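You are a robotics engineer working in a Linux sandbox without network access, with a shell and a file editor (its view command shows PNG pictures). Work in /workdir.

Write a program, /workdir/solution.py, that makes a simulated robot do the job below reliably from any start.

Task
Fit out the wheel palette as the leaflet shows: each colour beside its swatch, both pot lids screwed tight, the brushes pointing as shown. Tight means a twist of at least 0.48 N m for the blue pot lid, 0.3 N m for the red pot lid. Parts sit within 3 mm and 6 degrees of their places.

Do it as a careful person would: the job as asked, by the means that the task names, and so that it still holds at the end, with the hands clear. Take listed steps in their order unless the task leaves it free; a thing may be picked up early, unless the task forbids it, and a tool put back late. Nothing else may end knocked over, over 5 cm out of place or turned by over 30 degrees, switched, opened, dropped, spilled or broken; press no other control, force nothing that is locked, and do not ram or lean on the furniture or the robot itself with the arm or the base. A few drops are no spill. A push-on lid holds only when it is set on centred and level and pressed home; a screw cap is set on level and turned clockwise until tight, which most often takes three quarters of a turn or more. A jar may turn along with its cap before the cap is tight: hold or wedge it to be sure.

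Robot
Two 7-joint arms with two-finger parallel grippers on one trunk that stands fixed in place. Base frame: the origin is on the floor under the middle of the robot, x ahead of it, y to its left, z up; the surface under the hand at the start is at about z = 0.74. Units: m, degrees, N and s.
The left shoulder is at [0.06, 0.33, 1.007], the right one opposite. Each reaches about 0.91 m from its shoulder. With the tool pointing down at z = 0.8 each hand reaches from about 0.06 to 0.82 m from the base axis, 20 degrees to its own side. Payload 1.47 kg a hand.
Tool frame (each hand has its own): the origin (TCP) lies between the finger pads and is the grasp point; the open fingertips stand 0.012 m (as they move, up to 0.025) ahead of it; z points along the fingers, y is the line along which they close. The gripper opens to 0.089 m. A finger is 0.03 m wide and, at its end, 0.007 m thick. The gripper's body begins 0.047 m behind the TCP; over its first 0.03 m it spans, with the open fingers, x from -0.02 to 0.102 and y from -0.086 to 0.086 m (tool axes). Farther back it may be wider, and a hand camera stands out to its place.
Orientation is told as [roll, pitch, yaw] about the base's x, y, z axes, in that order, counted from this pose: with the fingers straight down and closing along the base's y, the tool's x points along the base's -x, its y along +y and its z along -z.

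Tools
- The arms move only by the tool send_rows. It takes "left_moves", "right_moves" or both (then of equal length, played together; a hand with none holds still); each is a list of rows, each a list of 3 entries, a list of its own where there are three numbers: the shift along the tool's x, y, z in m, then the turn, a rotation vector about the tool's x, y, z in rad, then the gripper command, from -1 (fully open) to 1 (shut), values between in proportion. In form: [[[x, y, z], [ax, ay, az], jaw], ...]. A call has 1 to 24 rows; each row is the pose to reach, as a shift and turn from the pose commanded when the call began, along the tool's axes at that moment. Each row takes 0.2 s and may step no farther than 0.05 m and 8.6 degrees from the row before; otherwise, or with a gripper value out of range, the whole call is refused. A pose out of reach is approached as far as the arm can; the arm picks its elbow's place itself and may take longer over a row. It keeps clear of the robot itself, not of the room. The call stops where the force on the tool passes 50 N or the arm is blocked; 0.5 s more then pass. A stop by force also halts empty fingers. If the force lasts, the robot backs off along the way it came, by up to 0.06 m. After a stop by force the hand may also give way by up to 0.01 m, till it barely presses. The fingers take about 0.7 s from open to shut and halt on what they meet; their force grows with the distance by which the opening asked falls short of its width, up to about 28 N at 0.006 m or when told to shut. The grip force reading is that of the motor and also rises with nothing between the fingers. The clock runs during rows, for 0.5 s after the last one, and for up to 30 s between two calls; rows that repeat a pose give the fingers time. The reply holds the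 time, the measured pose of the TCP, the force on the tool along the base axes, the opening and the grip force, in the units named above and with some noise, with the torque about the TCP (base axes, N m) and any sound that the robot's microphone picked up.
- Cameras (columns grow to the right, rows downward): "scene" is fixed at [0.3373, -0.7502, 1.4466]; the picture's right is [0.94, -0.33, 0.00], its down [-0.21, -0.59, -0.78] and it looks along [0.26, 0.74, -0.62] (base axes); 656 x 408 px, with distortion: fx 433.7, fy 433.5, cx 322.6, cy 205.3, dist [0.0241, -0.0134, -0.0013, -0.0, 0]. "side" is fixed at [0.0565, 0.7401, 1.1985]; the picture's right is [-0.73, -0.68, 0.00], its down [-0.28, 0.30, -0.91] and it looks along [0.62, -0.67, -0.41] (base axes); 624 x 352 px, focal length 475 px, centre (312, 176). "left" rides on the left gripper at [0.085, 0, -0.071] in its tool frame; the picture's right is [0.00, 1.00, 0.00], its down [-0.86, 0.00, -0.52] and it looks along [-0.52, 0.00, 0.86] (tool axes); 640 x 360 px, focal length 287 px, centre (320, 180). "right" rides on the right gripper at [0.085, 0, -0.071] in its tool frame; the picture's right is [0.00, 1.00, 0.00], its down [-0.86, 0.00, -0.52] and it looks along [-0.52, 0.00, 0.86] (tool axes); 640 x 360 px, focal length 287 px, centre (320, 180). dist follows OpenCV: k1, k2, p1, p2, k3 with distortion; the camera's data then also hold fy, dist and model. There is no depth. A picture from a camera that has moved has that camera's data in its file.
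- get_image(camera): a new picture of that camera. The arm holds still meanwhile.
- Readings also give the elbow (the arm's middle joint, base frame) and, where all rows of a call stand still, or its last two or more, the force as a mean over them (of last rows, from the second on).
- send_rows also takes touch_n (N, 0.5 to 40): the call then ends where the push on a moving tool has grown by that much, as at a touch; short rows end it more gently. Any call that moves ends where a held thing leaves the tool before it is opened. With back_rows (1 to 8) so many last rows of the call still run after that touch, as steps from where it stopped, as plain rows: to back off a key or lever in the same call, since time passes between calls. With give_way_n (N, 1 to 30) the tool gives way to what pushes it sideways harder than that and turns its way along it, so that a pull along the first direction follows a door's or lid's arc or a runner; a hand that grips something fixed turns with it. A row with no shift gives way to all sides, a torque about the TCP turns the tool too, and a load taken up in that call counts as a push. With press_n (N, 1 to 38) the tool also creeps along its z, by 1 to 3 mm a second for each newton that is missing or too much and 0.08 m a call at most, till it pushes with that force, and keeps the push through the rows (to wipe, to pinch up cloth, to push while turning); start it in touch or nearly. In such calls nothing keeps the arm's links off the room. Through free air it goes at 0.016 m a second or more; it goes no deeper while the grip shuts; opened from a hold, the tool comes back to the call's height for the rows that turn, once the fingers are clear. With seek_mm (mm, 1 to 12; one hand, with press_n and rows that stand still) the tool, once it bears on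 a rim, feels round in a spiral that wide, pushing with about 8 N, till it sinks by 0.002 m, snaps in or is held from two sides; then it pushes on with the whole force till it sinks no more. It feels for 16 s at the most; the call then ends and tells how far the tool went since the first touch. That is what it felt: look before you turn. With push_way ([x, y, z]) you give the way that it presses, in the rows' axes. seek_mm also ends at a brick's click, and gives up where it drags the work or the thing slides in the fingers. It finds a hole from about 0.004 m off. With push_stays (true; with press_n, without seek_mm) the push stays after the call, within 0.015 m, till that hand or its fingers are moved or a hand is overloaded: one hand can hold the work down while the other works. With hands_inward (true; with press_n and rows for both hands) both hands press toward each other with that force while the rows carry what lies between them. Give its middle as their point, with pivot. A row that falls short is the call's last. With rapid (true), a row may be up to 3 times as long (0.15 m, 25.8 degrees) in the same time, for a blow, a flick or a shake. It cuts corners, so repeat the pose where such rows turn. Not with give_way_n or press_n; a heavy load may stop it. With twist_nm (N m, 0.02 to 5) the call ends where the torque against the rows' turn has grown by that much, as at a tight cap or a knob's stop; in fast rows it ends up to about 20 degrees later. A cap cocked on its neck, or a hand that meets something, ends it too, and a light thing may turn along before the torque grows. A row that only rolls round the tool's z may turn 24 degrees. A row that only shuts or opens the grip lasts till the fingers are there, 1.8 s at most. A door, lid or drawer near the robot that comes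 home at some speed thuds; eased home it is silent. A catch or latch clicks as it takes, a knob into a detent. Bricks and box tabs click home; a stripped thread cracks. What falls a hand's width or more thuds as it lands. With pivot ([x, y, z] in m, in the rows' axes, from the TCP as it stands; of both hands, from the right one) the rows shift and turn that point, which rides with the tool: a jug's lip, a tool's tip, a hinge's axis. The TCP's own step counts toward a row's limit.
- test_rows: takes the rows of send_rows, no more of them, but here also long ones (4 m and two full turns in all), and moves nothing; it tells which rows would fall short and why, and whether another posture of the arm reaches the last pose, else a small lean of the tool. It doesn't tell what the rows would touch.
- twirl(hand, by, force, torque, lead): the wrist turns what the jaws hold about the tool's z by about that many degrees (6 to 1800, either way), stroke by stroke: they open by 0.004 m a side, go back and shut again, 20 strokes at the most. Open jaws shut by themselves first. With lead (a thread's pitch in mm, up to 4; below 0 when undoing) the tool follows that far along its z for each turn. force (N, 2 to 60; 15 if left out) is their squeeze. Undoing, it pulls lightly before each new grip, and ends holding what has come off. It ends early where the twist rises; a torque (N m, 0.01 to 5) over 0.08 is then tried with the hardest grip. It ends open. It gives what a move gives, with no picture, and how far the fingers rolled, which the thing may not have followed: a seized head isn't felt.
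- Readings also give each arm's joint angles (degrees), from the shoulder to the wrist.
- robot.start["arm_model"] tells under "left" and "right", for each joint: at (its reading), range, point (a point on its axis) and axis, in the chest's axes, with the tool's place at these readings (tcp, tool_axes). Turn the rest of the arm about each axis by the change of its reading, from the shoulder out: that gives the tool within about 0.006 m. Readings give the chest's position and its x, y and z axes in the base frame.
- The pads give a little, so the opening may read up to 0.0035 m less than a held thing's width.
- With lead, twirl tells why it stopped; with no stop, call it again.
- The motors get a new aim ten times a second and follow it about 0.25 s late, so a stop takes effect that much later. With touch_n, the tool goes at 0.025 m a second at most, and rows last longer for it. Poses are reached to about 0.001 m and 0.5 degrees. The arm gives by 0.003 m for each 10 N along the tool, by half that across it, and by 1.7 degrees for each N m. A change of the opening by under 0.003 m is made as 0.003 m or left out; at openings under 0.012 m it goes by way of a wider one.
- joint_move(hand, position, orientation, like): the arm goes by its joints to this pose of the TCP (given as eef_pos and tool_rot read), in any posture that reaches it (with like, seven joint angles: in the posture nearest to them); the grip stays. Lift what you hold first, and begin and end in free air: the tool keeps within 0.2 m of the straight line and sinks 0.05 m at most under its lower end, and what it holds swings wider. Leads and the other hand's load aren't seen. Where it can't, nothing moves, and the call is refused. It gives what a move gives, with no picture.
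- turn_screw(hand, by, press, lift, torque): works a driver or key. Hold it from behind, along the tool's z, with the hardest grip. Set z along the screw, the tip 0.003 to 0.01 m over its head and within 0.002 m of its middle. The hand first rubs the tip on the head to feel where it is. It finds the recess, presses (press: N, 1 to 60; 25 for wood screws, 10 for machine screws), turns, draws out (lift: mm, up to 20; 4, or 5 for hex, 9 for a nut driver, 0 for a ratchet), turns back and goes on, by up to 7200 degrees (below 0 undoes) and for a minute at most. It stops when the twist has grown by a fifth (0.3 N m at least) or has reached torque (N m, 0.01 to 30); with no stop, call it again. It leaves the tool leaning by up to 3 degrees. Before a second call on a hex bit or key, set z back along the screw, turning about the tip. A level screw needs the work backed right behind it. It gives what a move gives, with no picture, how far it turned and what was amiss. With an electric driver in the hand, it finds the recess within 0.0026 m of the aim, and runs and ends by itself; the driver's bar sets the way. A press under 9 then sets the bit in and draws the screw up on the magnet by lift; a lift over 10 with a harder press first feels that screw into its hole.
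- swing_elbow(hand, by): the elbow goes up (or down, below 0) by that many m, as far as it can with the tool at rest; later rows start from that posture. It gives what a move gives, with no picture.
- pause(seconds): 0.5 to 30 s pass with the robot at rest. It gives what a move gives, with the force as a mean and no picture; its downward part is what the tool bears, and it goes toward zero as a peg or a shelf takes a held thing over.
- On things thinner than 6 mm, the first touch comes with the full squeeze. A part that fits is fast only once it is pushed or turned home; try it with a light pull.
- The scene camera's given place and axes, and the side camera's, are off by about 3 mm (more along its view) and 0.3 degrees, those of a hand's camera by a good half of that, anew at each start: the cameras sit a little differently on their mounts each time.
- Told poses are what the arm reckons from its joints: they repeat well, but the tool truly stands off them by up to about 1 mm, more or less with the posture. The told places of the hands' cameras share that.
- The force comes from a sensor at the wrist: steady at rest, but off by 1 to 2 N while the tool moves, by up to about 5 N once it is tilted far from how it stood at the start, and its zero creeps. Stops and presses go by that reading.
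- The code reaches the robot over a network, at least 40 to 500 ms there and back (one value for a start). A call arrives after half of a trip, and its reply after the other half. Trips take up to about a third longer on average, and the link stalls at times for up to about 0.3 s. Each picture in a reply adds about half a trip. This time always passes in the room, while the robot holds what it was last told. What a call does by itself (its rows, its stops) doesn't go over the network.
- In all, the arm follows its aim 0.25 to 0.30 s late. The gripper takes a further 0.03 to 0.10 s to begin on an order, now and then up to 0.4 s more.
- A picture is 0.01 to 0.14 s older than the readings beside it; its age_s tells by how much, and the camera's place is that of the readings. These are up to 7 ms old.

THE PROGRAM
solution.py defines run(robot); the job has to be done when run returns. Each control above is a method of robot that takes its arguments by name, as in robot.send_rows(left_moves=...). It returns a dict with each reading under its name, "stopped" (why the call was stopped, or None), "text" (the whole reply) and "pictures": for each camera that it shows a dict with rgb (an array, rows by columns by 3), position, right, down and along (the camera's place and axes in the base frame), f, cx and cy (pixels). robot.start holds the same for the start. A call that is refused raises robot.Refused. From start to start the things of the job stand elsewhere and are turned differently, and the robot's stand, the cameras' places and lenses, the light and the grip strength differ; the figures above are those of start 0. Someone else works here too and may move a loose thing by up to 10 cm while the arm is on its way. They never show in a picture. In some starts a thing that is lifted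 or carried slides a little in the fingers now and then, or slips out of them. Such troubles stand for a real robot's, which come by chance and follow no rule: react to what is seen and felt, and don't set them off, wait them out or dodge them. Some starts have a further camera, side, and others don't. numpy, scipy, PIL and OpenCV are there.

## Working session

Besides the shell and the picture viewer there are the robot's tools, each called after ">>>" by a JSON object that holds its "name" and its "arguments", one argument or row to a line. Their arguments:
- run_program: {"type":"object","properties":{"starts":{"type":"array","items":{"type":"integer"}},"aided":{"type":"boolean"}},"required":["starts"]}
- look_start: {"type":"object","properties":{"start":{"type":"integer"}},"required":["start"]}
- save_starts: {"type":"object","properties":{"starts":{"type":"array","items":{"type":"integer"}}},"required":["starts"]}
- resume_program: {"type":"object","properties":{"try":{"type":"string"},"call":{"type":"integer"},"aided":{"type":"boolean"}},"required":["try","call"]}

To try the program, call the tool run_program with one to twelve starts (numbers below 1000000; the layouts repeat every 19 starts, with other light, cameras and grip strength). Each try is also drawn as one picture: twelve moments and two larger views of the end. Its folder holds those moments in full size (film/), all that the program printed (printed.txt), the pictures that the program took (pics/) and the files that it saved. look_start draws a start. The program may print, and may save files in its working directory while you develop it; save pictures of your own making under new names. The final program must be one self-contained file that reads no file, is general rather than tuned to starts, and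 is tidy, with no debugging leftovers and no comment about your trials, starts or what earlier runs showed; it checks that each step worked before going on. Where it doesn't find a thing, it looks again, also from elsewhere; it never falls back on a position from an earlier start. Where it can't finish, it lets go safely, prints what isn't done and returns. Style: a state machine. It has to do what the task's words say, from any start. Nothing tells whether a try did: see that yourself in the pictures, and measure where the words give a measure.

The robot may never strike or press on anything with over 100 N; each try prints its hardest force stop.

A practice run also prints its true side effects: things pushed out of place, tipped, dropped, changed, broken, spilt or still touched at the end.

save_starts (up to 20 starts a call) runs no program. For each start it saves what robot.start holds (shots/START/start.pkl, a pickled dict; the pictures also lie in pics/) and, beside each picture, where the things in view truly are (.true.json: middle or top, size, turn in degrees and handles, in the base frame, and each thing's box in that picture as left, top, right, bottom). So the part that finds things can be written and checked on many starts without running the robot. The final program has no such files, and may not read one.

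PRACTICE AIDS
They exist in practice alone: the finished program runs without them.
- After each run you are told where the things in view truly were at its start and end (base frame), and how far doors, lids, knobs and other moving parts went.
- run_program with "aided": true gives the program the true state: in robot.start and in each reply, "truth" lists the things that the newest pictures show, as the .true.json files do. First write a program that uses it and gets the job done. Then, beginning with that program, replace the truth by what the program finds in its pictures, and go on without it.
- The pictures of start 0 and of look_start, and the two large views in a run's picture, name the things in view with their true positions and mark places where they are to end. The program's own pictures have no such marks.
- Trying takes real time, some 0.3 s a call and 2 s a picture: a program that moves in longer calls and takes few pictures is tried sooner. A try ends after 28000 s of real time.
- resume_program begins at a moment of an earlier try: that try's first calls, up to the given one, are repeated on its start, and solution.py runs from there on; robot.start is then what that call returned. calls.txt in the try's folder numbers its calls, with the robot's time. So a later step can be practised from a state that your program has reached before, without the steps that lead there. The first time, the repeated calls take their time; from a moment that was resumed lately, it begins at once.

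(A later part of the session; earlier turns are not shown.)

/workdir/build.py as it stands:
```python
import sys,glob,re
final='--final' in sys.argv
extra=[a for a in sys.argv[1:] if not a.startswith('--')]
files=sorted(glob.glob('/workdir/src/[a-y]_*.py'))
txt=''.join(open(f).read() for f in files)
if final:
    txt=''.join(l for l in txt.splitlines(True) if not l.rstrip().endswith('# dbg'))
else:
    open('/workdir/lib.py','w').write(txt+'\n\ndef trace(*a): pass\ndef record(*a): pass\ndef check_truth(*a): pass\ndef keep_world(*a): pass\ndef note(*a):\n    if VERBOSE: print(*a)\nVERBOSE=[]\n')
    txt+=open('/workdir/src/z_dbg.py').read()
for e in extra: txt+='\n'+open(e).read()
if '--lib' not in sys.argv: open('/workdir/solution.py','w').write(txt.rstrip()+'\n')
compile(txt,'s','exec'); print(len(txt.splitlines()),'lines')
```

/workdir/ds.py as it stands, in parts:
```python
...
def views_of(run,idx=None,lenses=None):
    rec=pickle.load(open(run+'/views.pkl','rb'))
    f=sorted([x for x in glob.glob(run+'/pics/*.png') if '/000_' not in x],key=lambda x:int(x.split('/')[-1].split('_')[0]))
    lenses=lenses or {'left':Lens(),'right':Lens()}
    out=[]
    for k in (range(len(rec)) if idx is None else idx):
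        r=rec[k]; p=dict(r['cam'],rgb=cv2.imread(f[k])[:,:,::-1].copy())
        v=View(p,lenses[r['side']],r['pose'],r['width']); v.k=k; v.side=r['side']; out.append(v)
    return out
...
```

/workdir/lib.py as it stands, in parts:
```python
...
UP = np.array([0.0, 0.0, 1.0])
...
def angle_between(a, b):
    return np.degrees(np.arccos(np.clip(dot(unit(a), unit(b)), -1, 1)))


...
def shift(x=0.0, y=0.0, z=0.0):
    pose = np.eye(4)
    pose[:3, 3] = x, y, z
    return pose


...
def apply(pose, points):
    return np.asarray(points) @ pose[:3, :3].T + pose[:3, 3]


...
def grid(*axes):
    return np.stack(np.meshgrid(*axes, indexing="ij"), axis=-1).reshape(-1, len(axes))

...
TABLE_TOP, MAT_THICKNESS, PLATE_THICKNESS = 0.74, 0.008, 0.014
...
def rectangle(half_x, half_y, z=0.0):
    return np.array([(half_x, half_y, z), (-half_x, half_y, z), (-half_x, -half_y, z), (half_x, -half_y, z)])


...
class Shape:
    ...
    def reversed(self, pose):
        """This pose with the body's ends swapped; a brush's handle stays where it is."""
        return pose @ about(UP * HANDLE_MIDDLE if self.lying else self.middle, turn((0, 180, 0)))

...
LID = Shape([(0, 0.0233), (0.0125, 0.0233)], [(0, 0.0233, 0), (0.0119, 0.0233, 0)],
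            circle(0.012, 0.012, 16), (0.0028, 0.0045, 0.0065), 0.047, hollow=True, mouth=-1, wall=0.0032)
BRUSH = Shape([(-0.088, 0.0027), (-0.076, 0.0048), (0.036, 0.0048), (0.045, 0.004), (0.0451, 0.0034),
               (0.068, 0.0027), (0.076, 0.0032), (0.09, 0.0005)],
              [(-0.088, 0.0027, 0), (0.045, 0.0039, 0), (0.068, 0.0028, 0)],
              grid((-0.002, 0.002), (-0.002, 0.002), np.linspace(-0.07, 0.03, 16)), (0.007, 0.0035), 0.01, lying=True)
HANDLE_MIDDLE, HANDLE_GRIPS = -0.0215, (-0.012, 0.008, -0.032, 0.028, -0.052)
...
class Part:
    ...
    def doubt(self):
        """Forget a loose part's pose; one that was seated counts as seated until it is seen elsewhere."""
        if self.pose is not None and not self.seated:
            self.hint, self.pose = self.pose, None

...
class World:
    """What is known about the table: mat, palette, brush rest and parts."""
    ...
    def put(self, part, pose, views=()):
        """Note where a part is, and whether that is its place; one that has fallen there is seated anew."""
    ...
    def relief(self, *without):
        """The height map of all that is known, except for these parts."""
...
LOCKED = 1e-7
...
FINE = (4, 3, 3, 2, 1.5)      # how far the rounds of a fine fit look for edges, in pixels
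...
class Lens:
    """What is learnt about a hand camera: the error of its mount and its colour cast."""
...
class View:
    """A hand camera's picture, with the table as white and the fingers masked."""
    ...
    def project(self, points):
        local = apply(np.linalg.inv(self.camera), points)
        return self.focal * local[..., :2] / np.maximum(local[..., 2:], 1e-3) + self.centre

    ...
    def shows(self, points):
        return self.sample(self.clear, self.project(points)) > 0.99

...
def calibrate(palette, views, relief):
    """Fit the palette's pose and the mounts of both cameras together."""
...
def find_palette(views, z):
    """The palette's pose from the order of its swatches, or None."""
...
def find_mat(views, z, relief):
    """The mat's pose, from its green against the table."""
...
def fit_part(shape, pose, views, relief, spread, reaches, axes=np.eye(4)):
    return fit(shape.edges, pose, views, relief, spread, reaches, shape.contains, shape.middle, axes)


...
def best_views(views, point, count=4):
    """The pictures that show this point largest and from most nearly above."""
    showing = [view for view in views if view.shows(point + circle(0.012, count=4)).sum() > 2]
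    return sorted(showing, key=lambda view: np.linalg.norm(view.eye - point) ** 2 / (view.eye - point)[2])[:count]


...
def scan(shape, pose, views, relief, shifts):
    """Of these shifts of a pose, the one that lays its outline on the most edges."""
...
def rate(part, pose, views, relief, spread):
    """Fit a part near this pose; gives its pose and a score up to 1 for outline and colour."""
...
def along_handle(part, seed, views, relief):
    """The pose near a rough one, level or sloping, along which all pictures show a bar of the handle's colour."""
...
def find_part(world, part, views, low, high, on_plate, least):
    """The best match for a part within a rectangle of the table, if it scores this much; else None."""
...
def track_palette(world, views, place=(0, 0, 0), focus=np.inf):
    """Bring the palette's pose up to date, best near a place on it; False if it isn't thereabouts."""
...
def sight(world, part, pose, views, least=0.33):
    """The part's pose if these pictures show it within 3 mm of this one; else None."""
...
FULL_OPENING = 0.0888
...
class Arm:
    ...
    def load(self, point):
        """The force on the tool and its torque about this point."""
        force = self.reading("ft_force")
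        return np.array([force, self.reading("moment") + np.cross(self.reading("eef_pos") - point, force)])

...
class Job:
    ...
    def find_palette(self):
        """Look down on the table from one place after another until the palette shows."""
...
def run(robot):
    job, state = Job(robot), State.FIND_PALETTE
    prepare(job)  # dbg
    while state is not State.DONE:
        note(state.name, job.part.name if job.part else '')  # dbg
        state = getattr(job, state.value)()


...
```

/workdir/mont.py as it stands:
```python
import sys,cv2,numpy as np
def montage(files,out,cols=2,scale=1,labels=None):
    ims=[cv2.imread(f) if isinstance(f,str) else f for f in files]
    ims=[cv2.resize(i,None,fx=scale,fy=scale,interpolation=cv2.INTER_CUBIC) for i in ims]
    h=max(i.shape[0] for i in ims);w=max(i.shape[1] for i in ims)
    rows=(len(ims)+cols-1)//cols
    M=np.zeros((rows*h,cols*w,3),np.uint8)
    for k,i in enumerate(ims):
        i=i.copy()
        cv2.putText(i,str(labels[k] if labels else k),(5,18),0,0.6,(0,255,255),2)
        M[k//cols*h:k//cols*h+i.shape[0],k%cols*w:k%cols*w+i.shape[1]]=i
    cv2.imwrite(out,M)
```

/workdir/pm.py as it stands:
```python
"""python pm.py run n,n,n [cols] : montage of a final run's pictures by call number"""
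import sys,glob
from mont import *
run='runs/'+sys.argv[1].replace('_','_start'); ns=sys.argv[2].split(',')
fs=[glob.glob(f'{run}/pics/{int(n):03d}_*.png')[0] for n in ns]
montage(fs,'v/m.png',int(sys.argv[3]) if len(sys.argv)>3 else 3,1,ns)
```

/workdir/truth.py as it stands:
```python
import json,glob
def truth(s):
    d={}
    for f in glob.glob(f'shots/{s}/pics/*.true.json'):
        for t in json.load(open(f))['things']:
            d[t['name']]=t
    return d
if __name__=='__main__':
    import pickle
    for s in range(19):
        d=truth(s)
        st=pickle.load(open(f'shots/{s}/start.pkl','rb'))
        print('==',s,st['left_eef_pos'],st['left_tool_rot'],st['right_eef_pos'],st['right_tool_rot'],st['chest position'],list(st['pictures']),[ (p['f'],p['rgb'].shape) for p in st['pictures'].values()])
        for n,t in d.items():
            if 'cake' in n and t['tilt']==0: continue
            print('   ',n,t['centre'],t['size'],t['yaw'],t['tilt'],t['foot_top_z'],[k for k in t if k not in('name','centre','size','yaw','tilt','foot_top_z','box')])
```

View /workdir/v/m.png

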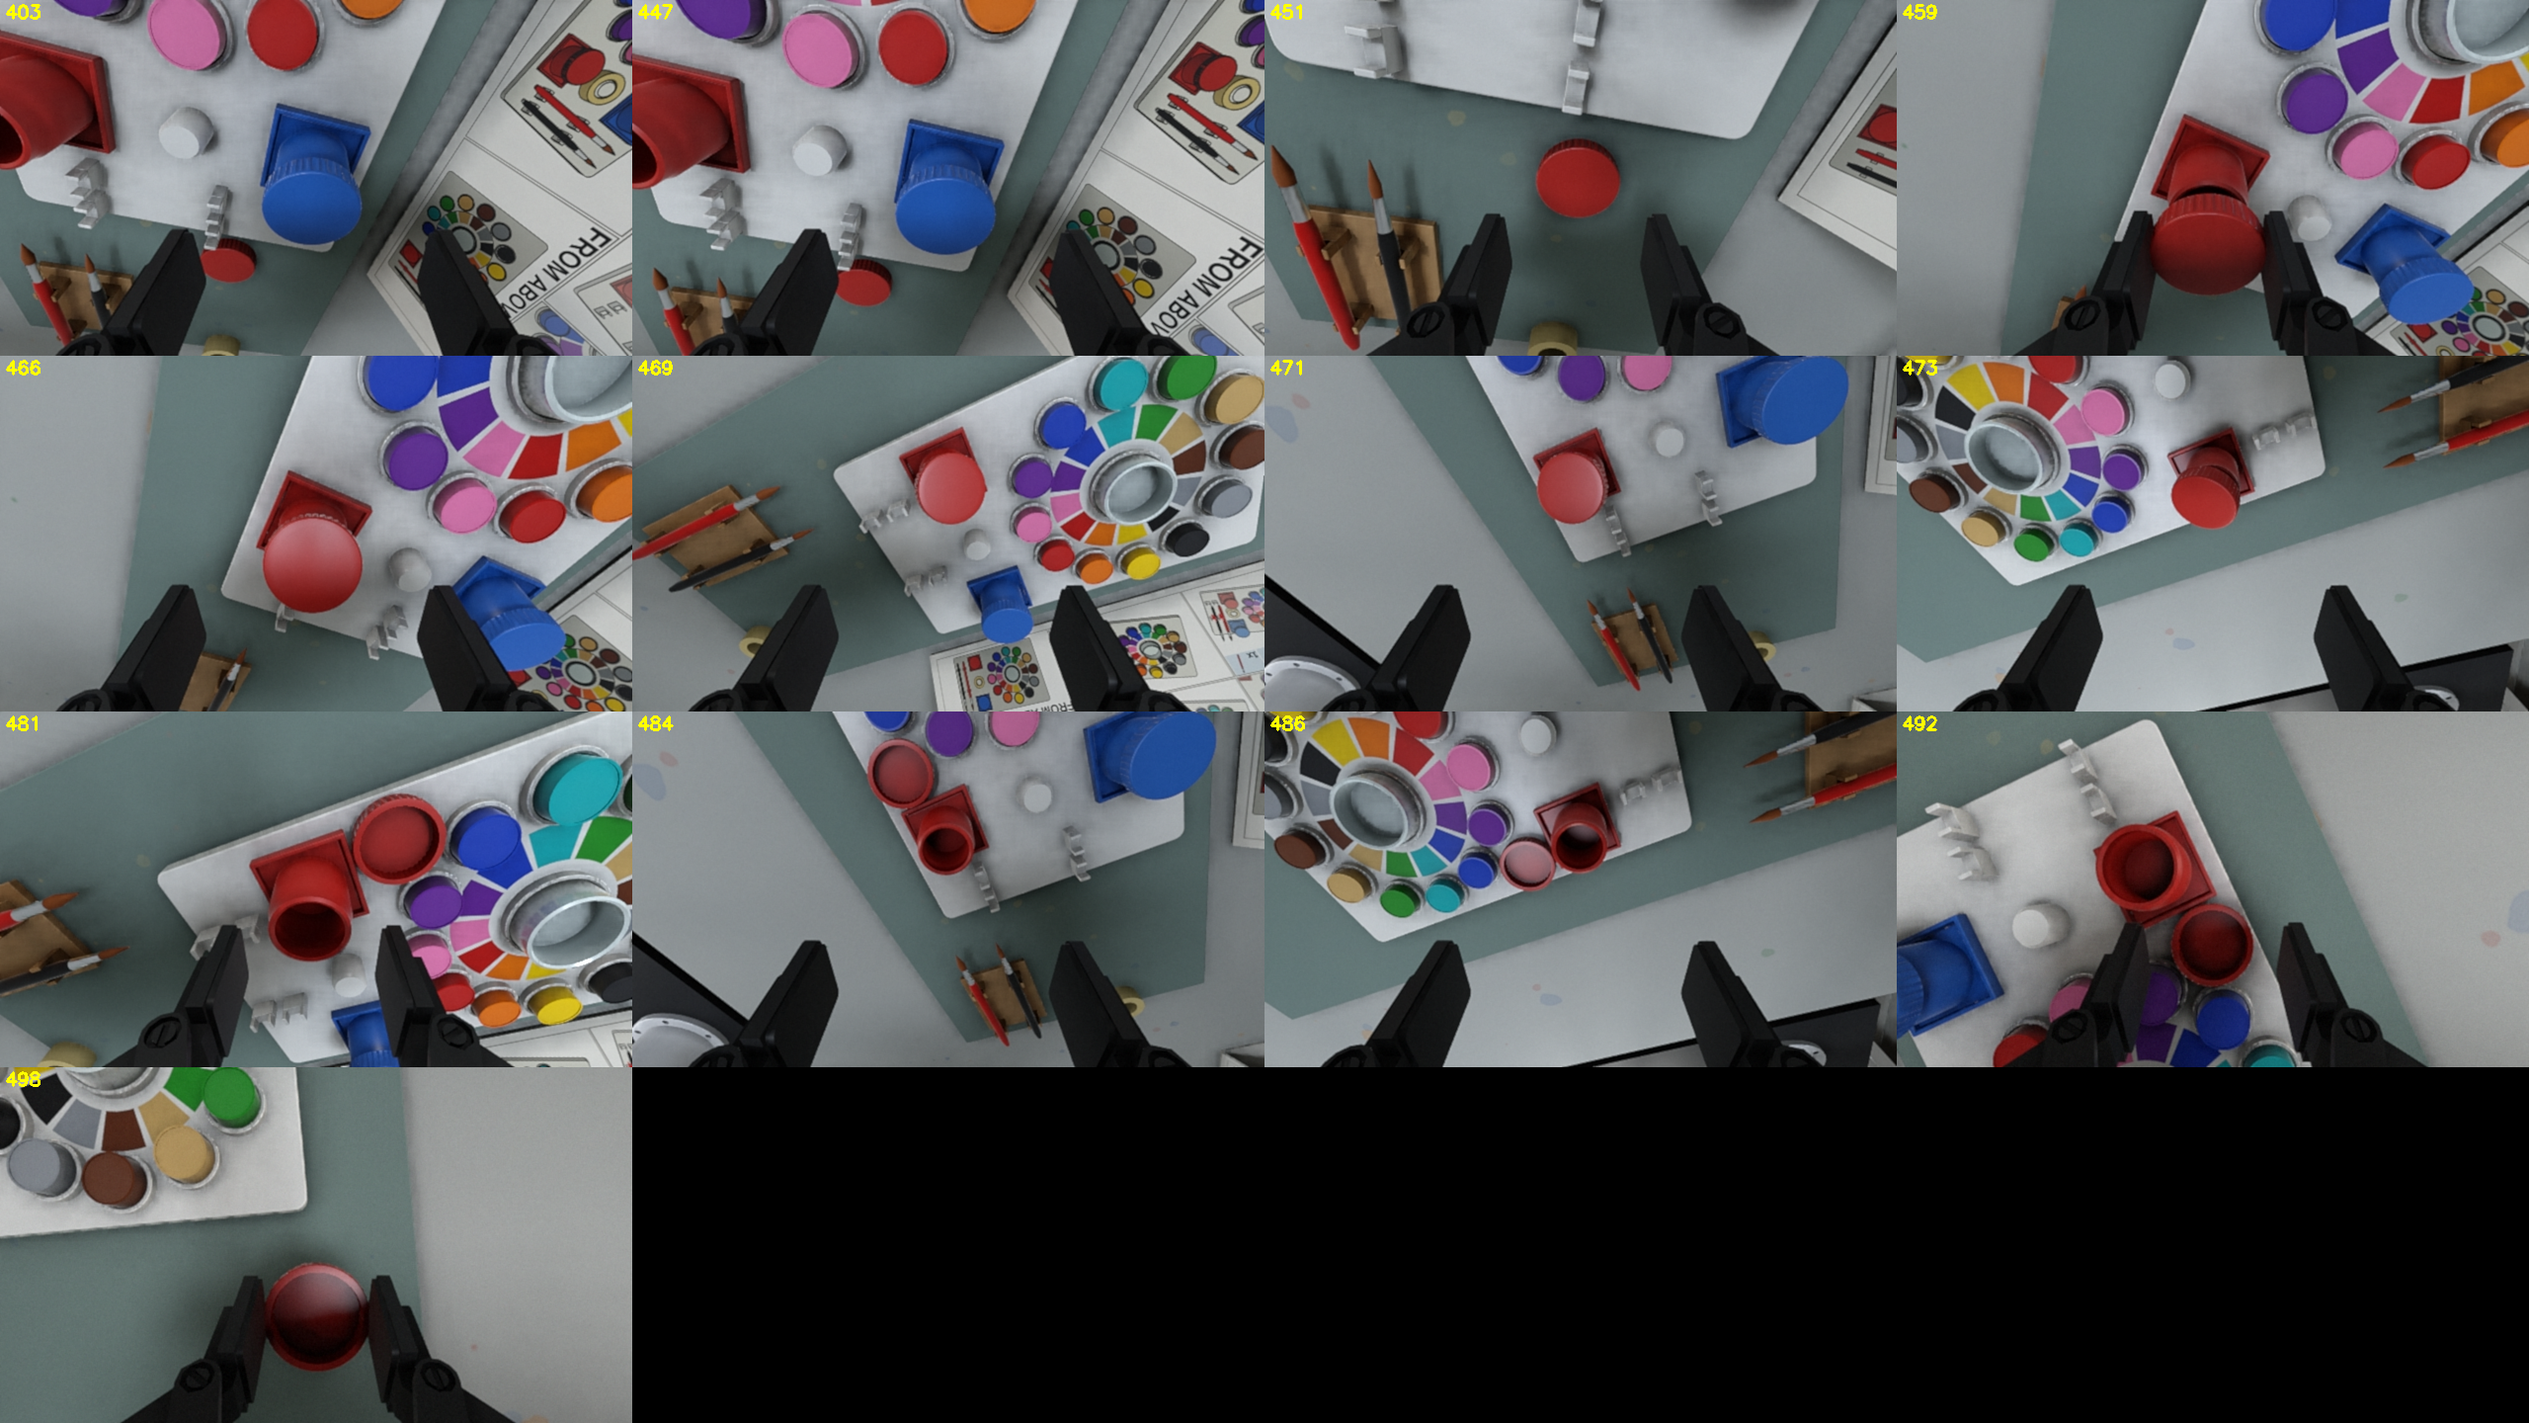

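```bash
cd /workdir && cat runs/026_start104/pics/1121_right.json; cat t14.py; cat src/z_dbg.py | head -90
```

```text
{"position": [0.7049, -0.1302, 1.0104], "right": [-0.3082, -0.9514, 0.0029], "down": [-0.812, 0.2647, 0.5201], "along": [-0.4956, 0.158, -0.8541], "f": 287.4, "cx": 320.0, "cy": 180.0, "age_s": 0.033}from ds import *
import lib,sys
from functools import partial
def plate(eye): return box_edges(PLATE_HALF,-PLATE_THICKNESS,0.0,eye,spacing=0.004)
def final_state(run):
    get,ctx,L=load_run(run)
    S=[get(k) for k,c in ctx.items() if c.startswith('INSPECT')][-3:]
    W=World(); W.palette=find_palette(S,0.762)
    for _ in range(2):
        for p in W.parts: p.turned=540*bool(p.torque); W.put(p,W.goal(p))
        track_palette(W,S)
    return get,ctx,W,S
if __name__=='__main__':
  for run in sorted(glob.glob(f'runs/{sys.argv[1]}*')):
    get,ctx,W,S=final_state(run); out=[]
    for p in W.parts:
        if p.shape.lying:
            f,q=fit_part(BRUSH,p.pose,S,W.relief(p),(0.01,0.01,0.005,3,3,3),(6,5)+FINE)
            d=np.linalg.inv(W.palette)@f
            out.append(f"{p.name} q{q:.2f} uvz {np.round((d[:3,3]-p.place[:3,3])*1e3,1)} ang {angle_between(d[:3,2],p.place[:3,2]):.1f}")
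    G={}
    for v in S:
        pose,_=fit(palette_edges,W.palette,[v],W.relief(),on_level(0.001,0.1),(3,2,1.5))
        e=v.outline(plate,pose,W.relief()); P,g,o,d=v.match(e,pose,3); gl=-dot(g,np.cross(UP,e[:,3:6])@pose[:3,:3].T)
        for key,m,dd in zip(zip(np.round(e[:,2],3),np.round(abs(e[:,3]))),o/gl*1e3,d):
            if dd>0.6: G.setdefault(str([float(x) for x in key]),[]).append(m)
    print(run,*out,{k:(len(x),round(float(np.median(x)),2)) for k,x in G.items()},sep='\n   ')

import pickle as _pickle
_LOG = open('trace.txt', 'w')
_REC = []


def trace(arm, batch, options):
    r = arm.reply
    s = arm.side
    miss, tw = difference(batch[-1], arm.pose)
    st, bend, roll = arm.posture(arm.pose)
    j = r[s + '_joint angles']
    extra = {k: v for k, v in r.items() if not (k.startswith(('left', 'right', 'chest', 'stopped')) or k in ('text', 'time_s', 'pictures', 'truth'))}
    print(f"  {r['time_s']:7.1f} {s[0]} n{len(batch)} {r[s+'_eef_pos']} {r[s+'_tool_rot']} miss {np.round((arm.pose-batch[-1])[:3,3]*1e3,1)} {np.linalg.norm(tw):.1f} F{r[s+'_ft_force']} M{r[s+'_moment']} w{r[s+'_width']} {r[s+'_finger_force']} st{st:.3f} j6 {j[5]}/{bend:.0f} j7 {j[6]}/{roll-180:.0f} j5 {j[4]} J {j[0]:.0f} {j[1]:.0f} {j[2]:.0f}",
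          options or '', (r['stopped'] or '')[:150], extra or '', *__import__('re').findall(r'\(row \d+: [^;]*', r['text'])[:1], file=_LOG, flush=True)


def record(arm, picture, reply):
    T = reply.get('truth') or []
    _TRUTH.clear()
    _TRUTH.update({t['name']: t for t in (T['things'] if isinstance(T, dict) else T)})
    _REC.append(dict(side=arm.side, pose=arm.pose, width=arm.width, truth=dict(_TRUTH), mount=arm.lens.mount.copy(), cam={k: v for k, v in picture.items() if k != 'rgb'}))
    print('  picture', len(_REC) - 1, arm.side, file=_LOG, flush=True)
    _pickle.dump(_REC, open('views.pkl', 'wb'))


def note(*a):
    print(*a, file=_LOG, flush=True)


_TRUTH = {}
_NAME = {'tape roll': 'masking tape roll', 'blue pot': 'blue water pot', 'red pot': 'red water pot'}


def prepare(job):
    pass


def check_truth(job, tag, pose=None):
    part = job.part
    pose = part.pose if pose is None else pose
    t = _TRUTH.get(_NAME.get(part.name, part.name.replace('cake', 'colour cake')))
    if t and pose is not None:
        note('   TRUTH', np.round((apply(pose, part.shape.middle) - t['centre']) * 1e3, 1), 't', round(tilt_of(part.shape, pose)), t['tilt'], *(('yaw', round(bearing(pose[:3, 0]) % 90, 1), round(t['yaw'] % 90, 1)) if part.shape.foot else ()))


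_WORLDS = []


def keep_world(world, views, low, high, on_plate):
    _WORLDS.append(dict(last=len(_REC), count=len(views), low=low, high=high, on_plate=on_plate, palette=world.palette, mat=world.mat,
                        rests={p.name: r for p, r in world.rests.items()}, parts={p.name: (p.pose, p.seated, p.turned) for p in world.parts}))
    _pickle.dump(_WORLDS, open('worlds.pkl', 'wb'))
```

```bash
cd /workdir && export OMP_NUM_THREADS=1 OPENBLAS_NUM_THREADS=1 && cat > ends.py <<'E'
"""python ends.py NNN : measures the end state of runs of the final build in their last three pictures"""
from ds import *
import sys,json
from multiprocessing import Pool
CAM=shift(0.085,0,-0.071); CAM[:3,:3]=Rotation.from_matrix(np.column_stack([(0,1,0),(-0.857,0,-0.515),(-0.515,0,0.857)])).as_matrix()
def pictures(run):
    return sorted([x for x in glob.glob(run+'/pics/*.png') if '/000_' not in x],key=lambda x:int(x.split('/')[-1].split('_')[0]))
def view_of(f,lenses,width=FULL_OPENING):
    p=json.load(open(f[:-3]+'json')); p['rgb']=cv2.imread(f)[:,:,::-1].copy()
    c=shift(*p['position']); c[:3,:3]=Rotation.from_matrix(np.column_stack([p['right'],p['down'],p['along']])).as_matrix()
    v=View(p,lenses[f[:-4].split('_')[-1]],c@np.linalg.inv(CAM),width); v.file=f; return v
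def surveyed(run):
    F=pictures(run); L={'left':Lens(),'right':Lens()}; V=[view_of(f,L) for f in F[:15]]
    W=World(); W.palette=find_palette(V[:4],0.762); W.palette=calibrate(W.palette,V,W.relief()); W.mat=find_mat(V,W.table+MAT_THICKNESS,W.relief())
    return F,L,W
def one(run):
    F,L,W=surveyed(run); S=[view_of(f,L) for f in F[-3:]]
    for _ in range(2):
        for p in W.parts: p.turned=540*bool(p.torque); W.put(p,W.goal(p))
        track_palette(W,S)
    out=[]; worst=0
    for p in W.parts:
        goal=W.goal(p); free=3 if p.shape.lying else LOCKED
        f,q=fit_part(p.shape,goal,S,W.relief(p),(0.005,0.005,0.003,3,3,3 if p.shape.lying or p.shape.foot else LOCKED),(6,5)+FINE)
        d=(apply(f,p.shape.middle)-apply(goal,p.shape.middle))@W.palette[:3,:3]*1e3; a=angle_between(f[:3,2],goal[:3,2])
        if p.shape in (BRUSH,LID) or p.name=='red pot' or np.linalg.norm(d)>2.3 or a>4: out.append(f"{p.name} {np.linalg.norm(d):.1f}mm/{a:.1f}° q{q:.2f}")
    corners=apply(W.palette,rectangle(.19,.13,.01)); v=max(S,key=lambda v:v.shows(apply(W.palette,grid(np.linspace(-.16,.16,9),np.linspace(-.1,.1,7),[.02]))).sum())
    H=cv2.getPerspectiveTransform(v.project(corners).astype(np.float32),np.float32([(570,0),(0,0),(0,390),(570,390)]))
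    im=cv2.warpPerspective(cv2.imread(v.file),H,(570,390),flags=cv2.INTER_CUBIC); cv2.putText(im,run[5:],(4,16),0,.5,(0,255,255),1)
    return f"{run[5:]} pics {len(F)} | "+' | '.join(out),im
if __name__=='__main__':
    runs=sorted(glob.glob(f'runs/{sys.argv[1]}*'),key=lambda r:int(r.split('start')[1]))
    R=Pool(4).map(one,runs); ims=[r[1] for r in R]
    for r in R: print(r[0])
    while len(ims)%3: ims.append(ims[0]*0)
    cv2.imwrite('v/m.png',np.vstack([np.hstack(ims[i:i+3]) for i in range(0,len(ims),3)]))
E
python ends.py 026 && python build.py
```

```text
026_start101 pics 81 | red pot 3.9mm/1.0° q0.34 | red lid 1.0mm/1.1° q0.69 | blue pot 4.2mm/1.2° q0.38 | blue lid 0.6mm/1.1° q0.66 | red brush 1.0mm/0.5° q0.71 | black brush 0.4mm/0.4° q0.71
026_start102 pics 82 | red pot 3.7mm/1.6° q0.30 | red lid 1.3mm/1.2° q0.70 | blue pot 3.6mm/0.5° q0.48 | blue lid 1.3mm/1.1° q0.67 | red brush 0.9mm/0.1° q0.73 | black brush 0.5mm/0.1° q0.75
026_start103 pics 91 | red pot 4.4mm/2.1° q0.28 | red lid 0.7mm/1.8° q0.69 | blue lid 0.6mm/2.0° q0.72 | red brush 0.7mm/0.0° q0.76 | black brush 1.1mm/0.2° q0.79
026_start104 pics 127 | red pot 2.1mm/1.2° q0.66 | red lid 4.2mm/0.2° q0.31 | blue pot 4.6mm/0.8° q0.50 | blue lid 0.9mm/1.5° q0.63 | red brush 0.4mm/0.3° q0.74 | black brush 0.8mm/0.3° q0.74
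026_start105 pics 83 | red pot 4.0mm/1.2° q0.35 | red lid 0.8mm/1.4° q0.70 | blue pot 3.6mm/1.7° q0.39 | blue lid 0.6mm/1.6° q0.68 | red brush 1.4mm/0.1° q0.74 | black brush 0.9mm/0.2° q0.74
026_start106 pics 82 | red pot 4.6mm/1.5° q0.30 | red lid 1.5mm/0.7° q0.68 | blue pot 4.7mm/2.3° q0.23 | blue lid 0.8mm/0.9° q0.68 | red brush 1.4mm/0.1° q0.69 | black brush 1.2mm/1.0° q0.65
026_start107 pics 91 | red pot 1.8mm/1.3° q0.22 | red lid 0.9mm/0.4° q0.75 | blue pot 3.9mm/0.6° q0.31 | blue lid 0.9mm/1.3° q0.65 | red brush 1.8mm/0.1° q0.68 | black brush 1.9mm/0.7° q0.59
026_start108 pics 80 | red pot 5.0mm/2.1° q0.31 | red lid 0.6mm/0.8° q0.67 | blue pot 5.6mm/3.1° q0.31 | blue lid 0.7mm/0.5° q0.58 | red brush 1.6mm/0.2° q0.67 | black brush 1.5mm/0.1° q0.66
026_start109 pics 89 | red pot 3.7mm/0.7° q0.40 | red lid 1.1mm/0.8° q0.75 | blue pot 5.0mm/0.8° q0.47 | blue lid 0.8mm/1.5° q0.66 | red brush 1.0mm/0.2° q0.72 | black brush 1.1mm/0.1° q0.70
026_start110 pics 80 | red pot 3.9mm/0.7° q0.31 | red lid 0.8mm/1.7° q0.67 | blue pot 3.0mm/1.9° q0.38 | blue lid 0.4mm/1.8° q0.68 | red brush 0.3mm/0.1° q0.72 | black brush 0.8mm/0.1° q0.74
026_start111 pics 88 | red pot 2.3mm/1.5° q0.29 | red lid 0.3mm/1.5° q0.70 | blue pot 3.6mm/0.9° q0.33 | blue lid 0.6mm/1.0° q0.73 | red brush 0.7mm/0.5° q0.76 | black brush 0.3mm/0.7° q0.83
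026_start112 pics 81 | red pot 5.1mm/1.8° q0.36 | red lid 0.7mm/1.1° q0.72 | blue pot 4.9mm/1.4° q0.26 | blue lid 0.9mm/0.3° q0.64 | red brush 2.4mm/0.5° q0.67 | black brush 1.5mm/1.2° q0.65
1937 lines
```

View /workdir/v/m.png

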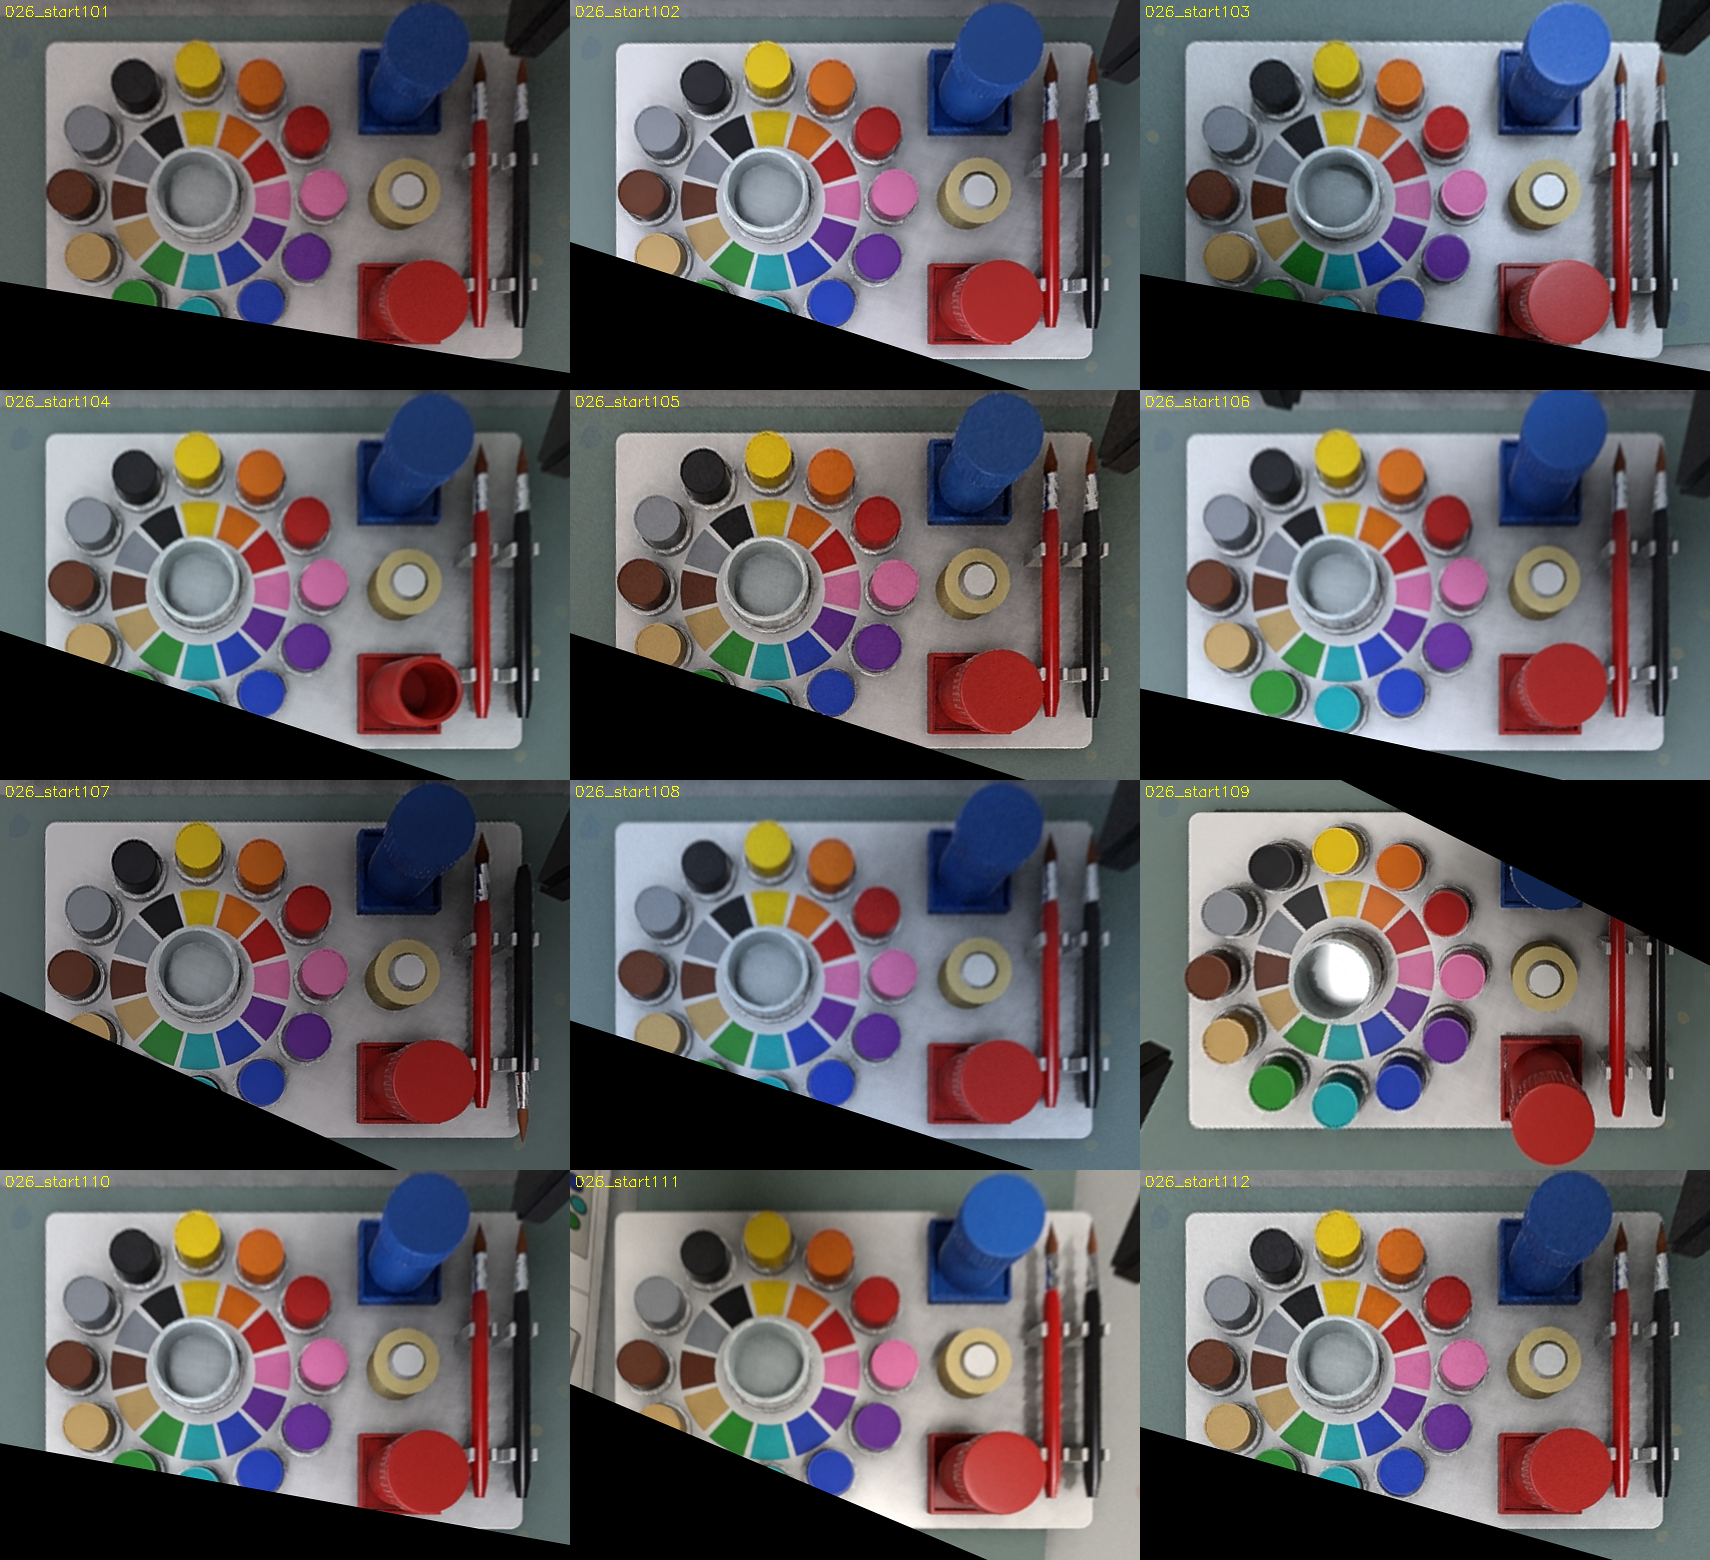

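```bash
cd /workdir && ls runs/026_start107/pics/*.png | sed 's/.*\///' | sort -n | tail -22 | tr '\n' ' '; L=$(ls runs/026_start107/pics/*.png | sed 's/.*\///; s/_.*//' | sort -n | tail -15 | head -12 | tr '\n' ',' | sed 's/,$//'); python pm.py 026_107 $L 3
```

```text
411_right.png 456_right.png 460_right.png 468_right.png 480_right.png 524_right.png 528_right.png 534_right.png 542_right.png 545_right.png 547_right.png 549_right.png 551_right.png 553_right.png 559_right.png 566_right.png 568_right.png 575_right.png 582_right.png 585_right.png 587_right.png 589_right.png 
```

View /workdir/v/m.png

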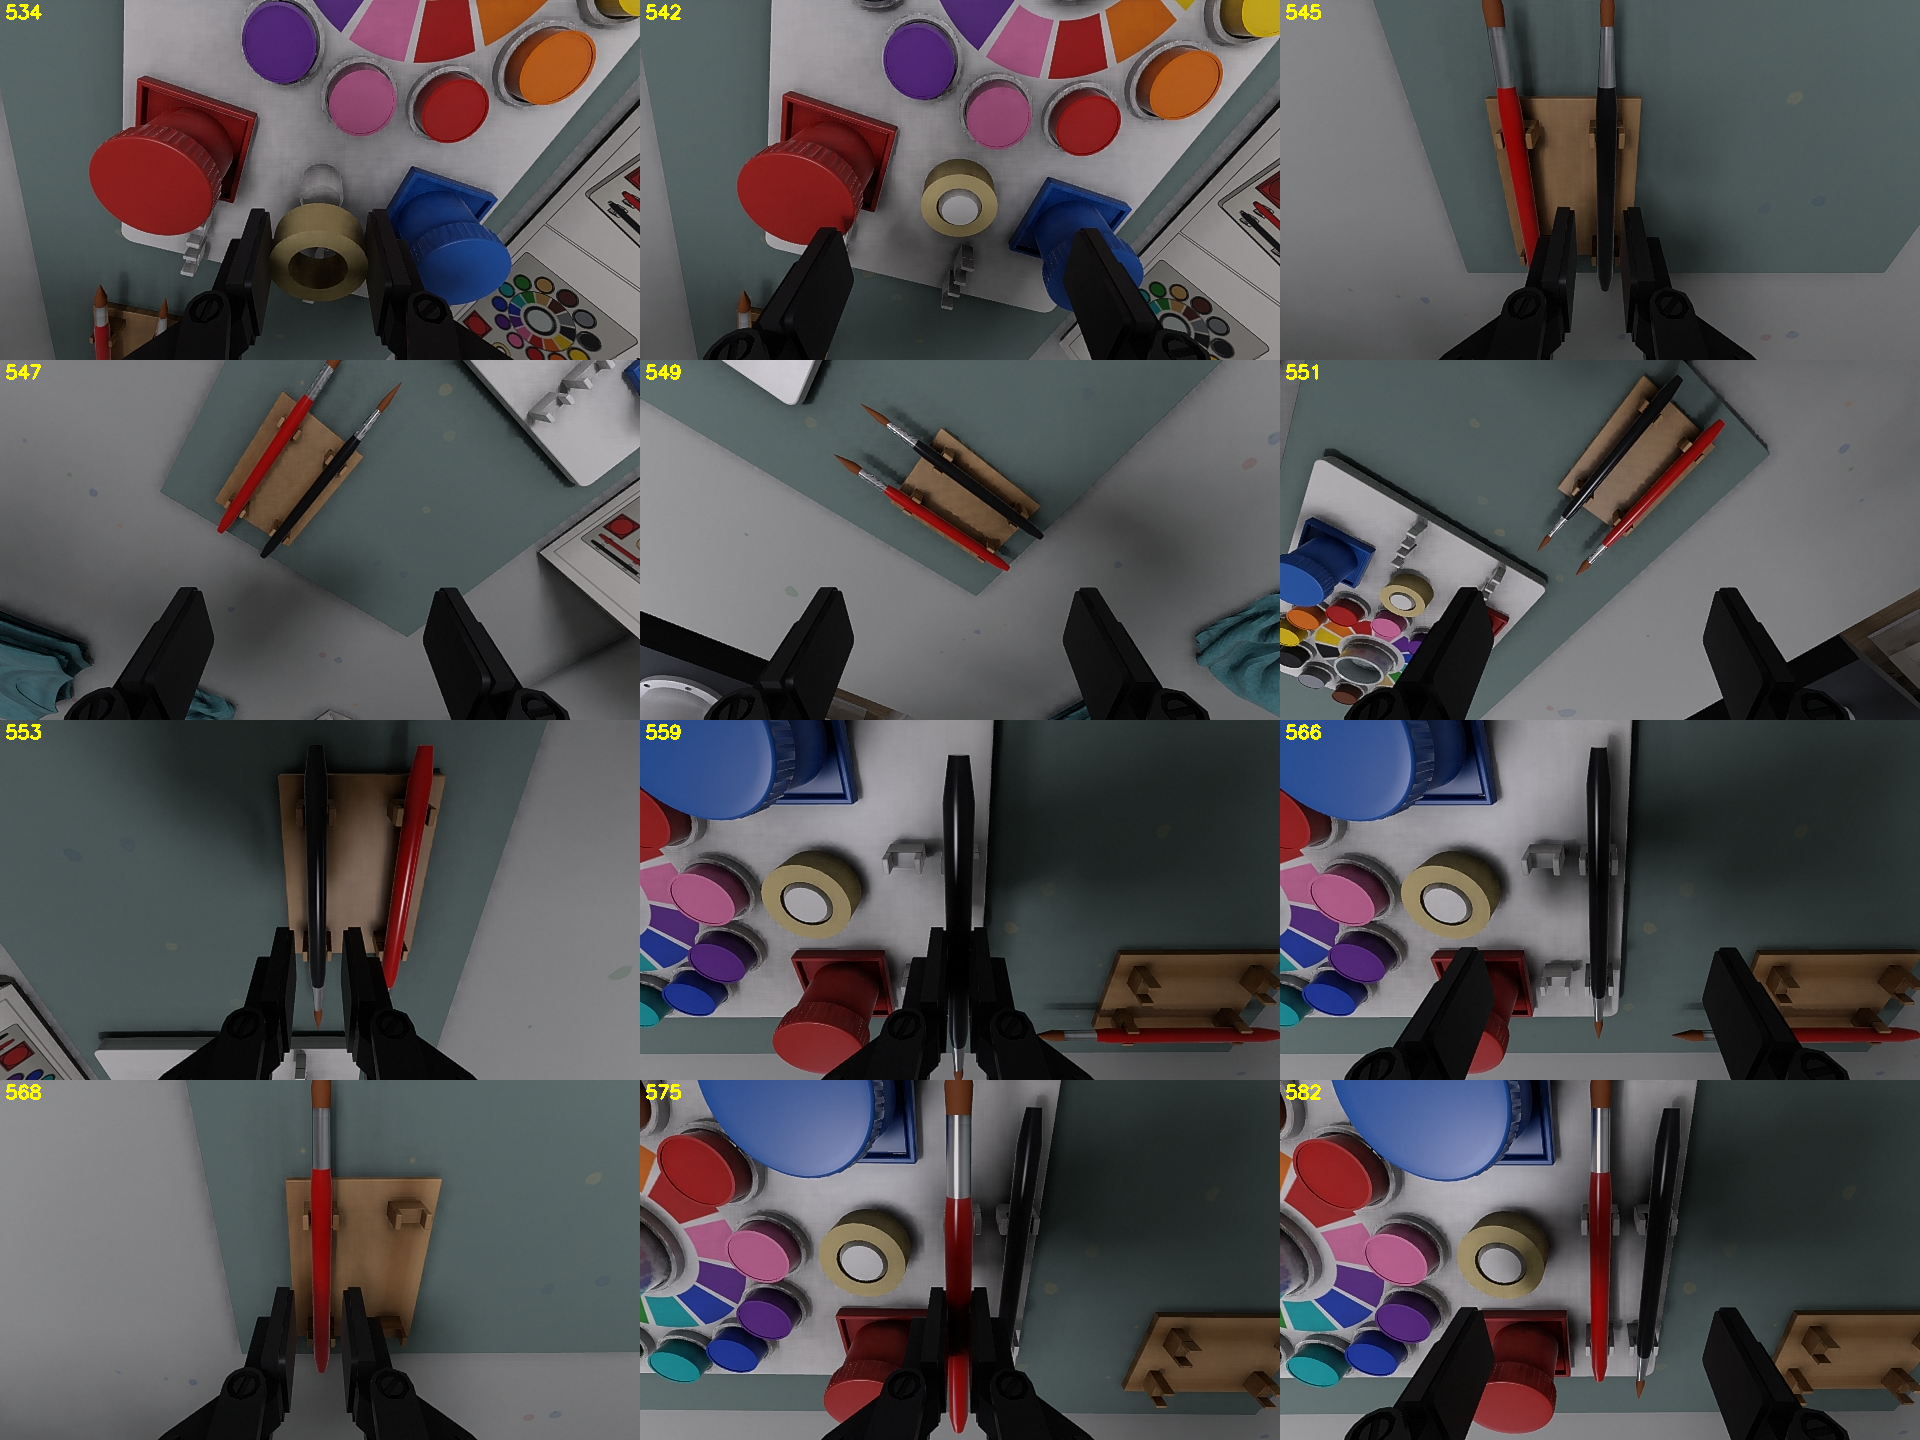

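```bash
cd /workdir && export OMP_NUM_THREADS=1 OPENBLAS_NUM_THREADS=1 && python build.py --lib && cat > t53.py <<'E'
from ends import *
import lib
lib.note=lambda *a: print(*a) if 'brush' in str(a) else None
run='runs/026_start107'; F,L,W=surveyed(run); V=[view_of(f,L) for f in F[:15]]
by={int(f.split('/')[-1].split('_')[0]):f for f in F}
P={p.name:p for p in W.parts}; b=P['black brush']
for n in ('red brush','black brush'):
    p=P[n]; pose=find_part(W,p,V,W.mat[:2,3]-(.36,.52),W.mat[:2,3]+(.24,.52),False,0.4); W.put(p,pose,best_views(V,apply(pose,BRUSH.middle)))
print(b.pose[:3,2:].T)
print(sight(W,b,b.pose,[view_of(by[545],L,0.02)]))
S=[view_of(by[k],L) for k in (547,549,551)]
relief=W.relief(b)
line=along_handle(b,b.pose,S,relief); print('line',line[:3,2:].T)
shifts = grid(np.arange(-2, 3), np.arange(-2, 3), np.arange(-30, 31)) / 1000
for pose in (line,BRUSH.reversed(line),b.pose):
    st=scan(BRUSH,pose,S,relief,shifts@pose[:3,:3].T); f,q=rate(b,st,S,relief,(0.01,0.01,0.01,4,4,5)); print(q,f[:3,2],apply(f,UP*HANDLE_MIDDLE))
c=b.middle; b.doubt()
find_part(W,b,S,c[:2]-.17,c[:2]+.17,True,0.4)
E
python t53.py
```

```text
1937 lines
   seed red brush [ 0.558 -0.444  0.772] [ 0.5546 -0.4439  0.7712] 0 0.68
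   seed red brush [ 0.582 -0.2    0.772] [ 0.6136 -0.1974  0.7681] 2 0.0
   seed black brush [ 0.6   -0.446  0.772] [ 0.5984 -0.4435  0.7711] 0 0.71
   seed black brush [ 0.63  -0.315  0.772] [ 0.6532 -0.3187  0.7633] 0 0.23
[[ 0.0002  1.      0.0016]
 [ 0.5984 -0.4435  0.7711]]
   sight black brush 0.26 [-0.6 -0.4] 0.5
None
line [[ 0.0002  0.995  -0.0995]
 [ 0.6024 -0.4436  0.7689]]
0.0 [-0.006   1.     -0.0002] [ 0.6008 -0.4652  0.7713]
0.49733611256347876 [ 0.0021 -1.      0.0085] [ 0.6007 -0.4419  0.7713]
0.0 [-0.0061  1.      0.0015] [ 0.6008 -0.4653  0.7714]
   seed black brush [ 0.602 -0.443  0.772] [ 0.6008 -0.4635  0.7714] 0 0.5
   seed black brush [ 0.623 -0.323  0.772] [ 0.6688 -0.3451  0.7926] 1 0.19
   seed black brush [ 0.598 -0.443  0.771] [ 0.6008 -0.4634  0.7715] 0 0.5
   seed black brush [ 0.601 -0.463  0.786] [ 0.6009 -0.4793  0.7718] 0 0.5
   seed black brush [ 0.601 -0.443  0.786] [ 0.6008 -0.4635  0.7715] 0 0.5
   seed black brush [ 0.645 -0.316  0.751] [ 0.6625 -0.3405  0.7846] 3 0.18
   seed black brush [ 0.699 -0.317  0.751] [ 0.6964 -0.315   0.7499] 0 0.0
```

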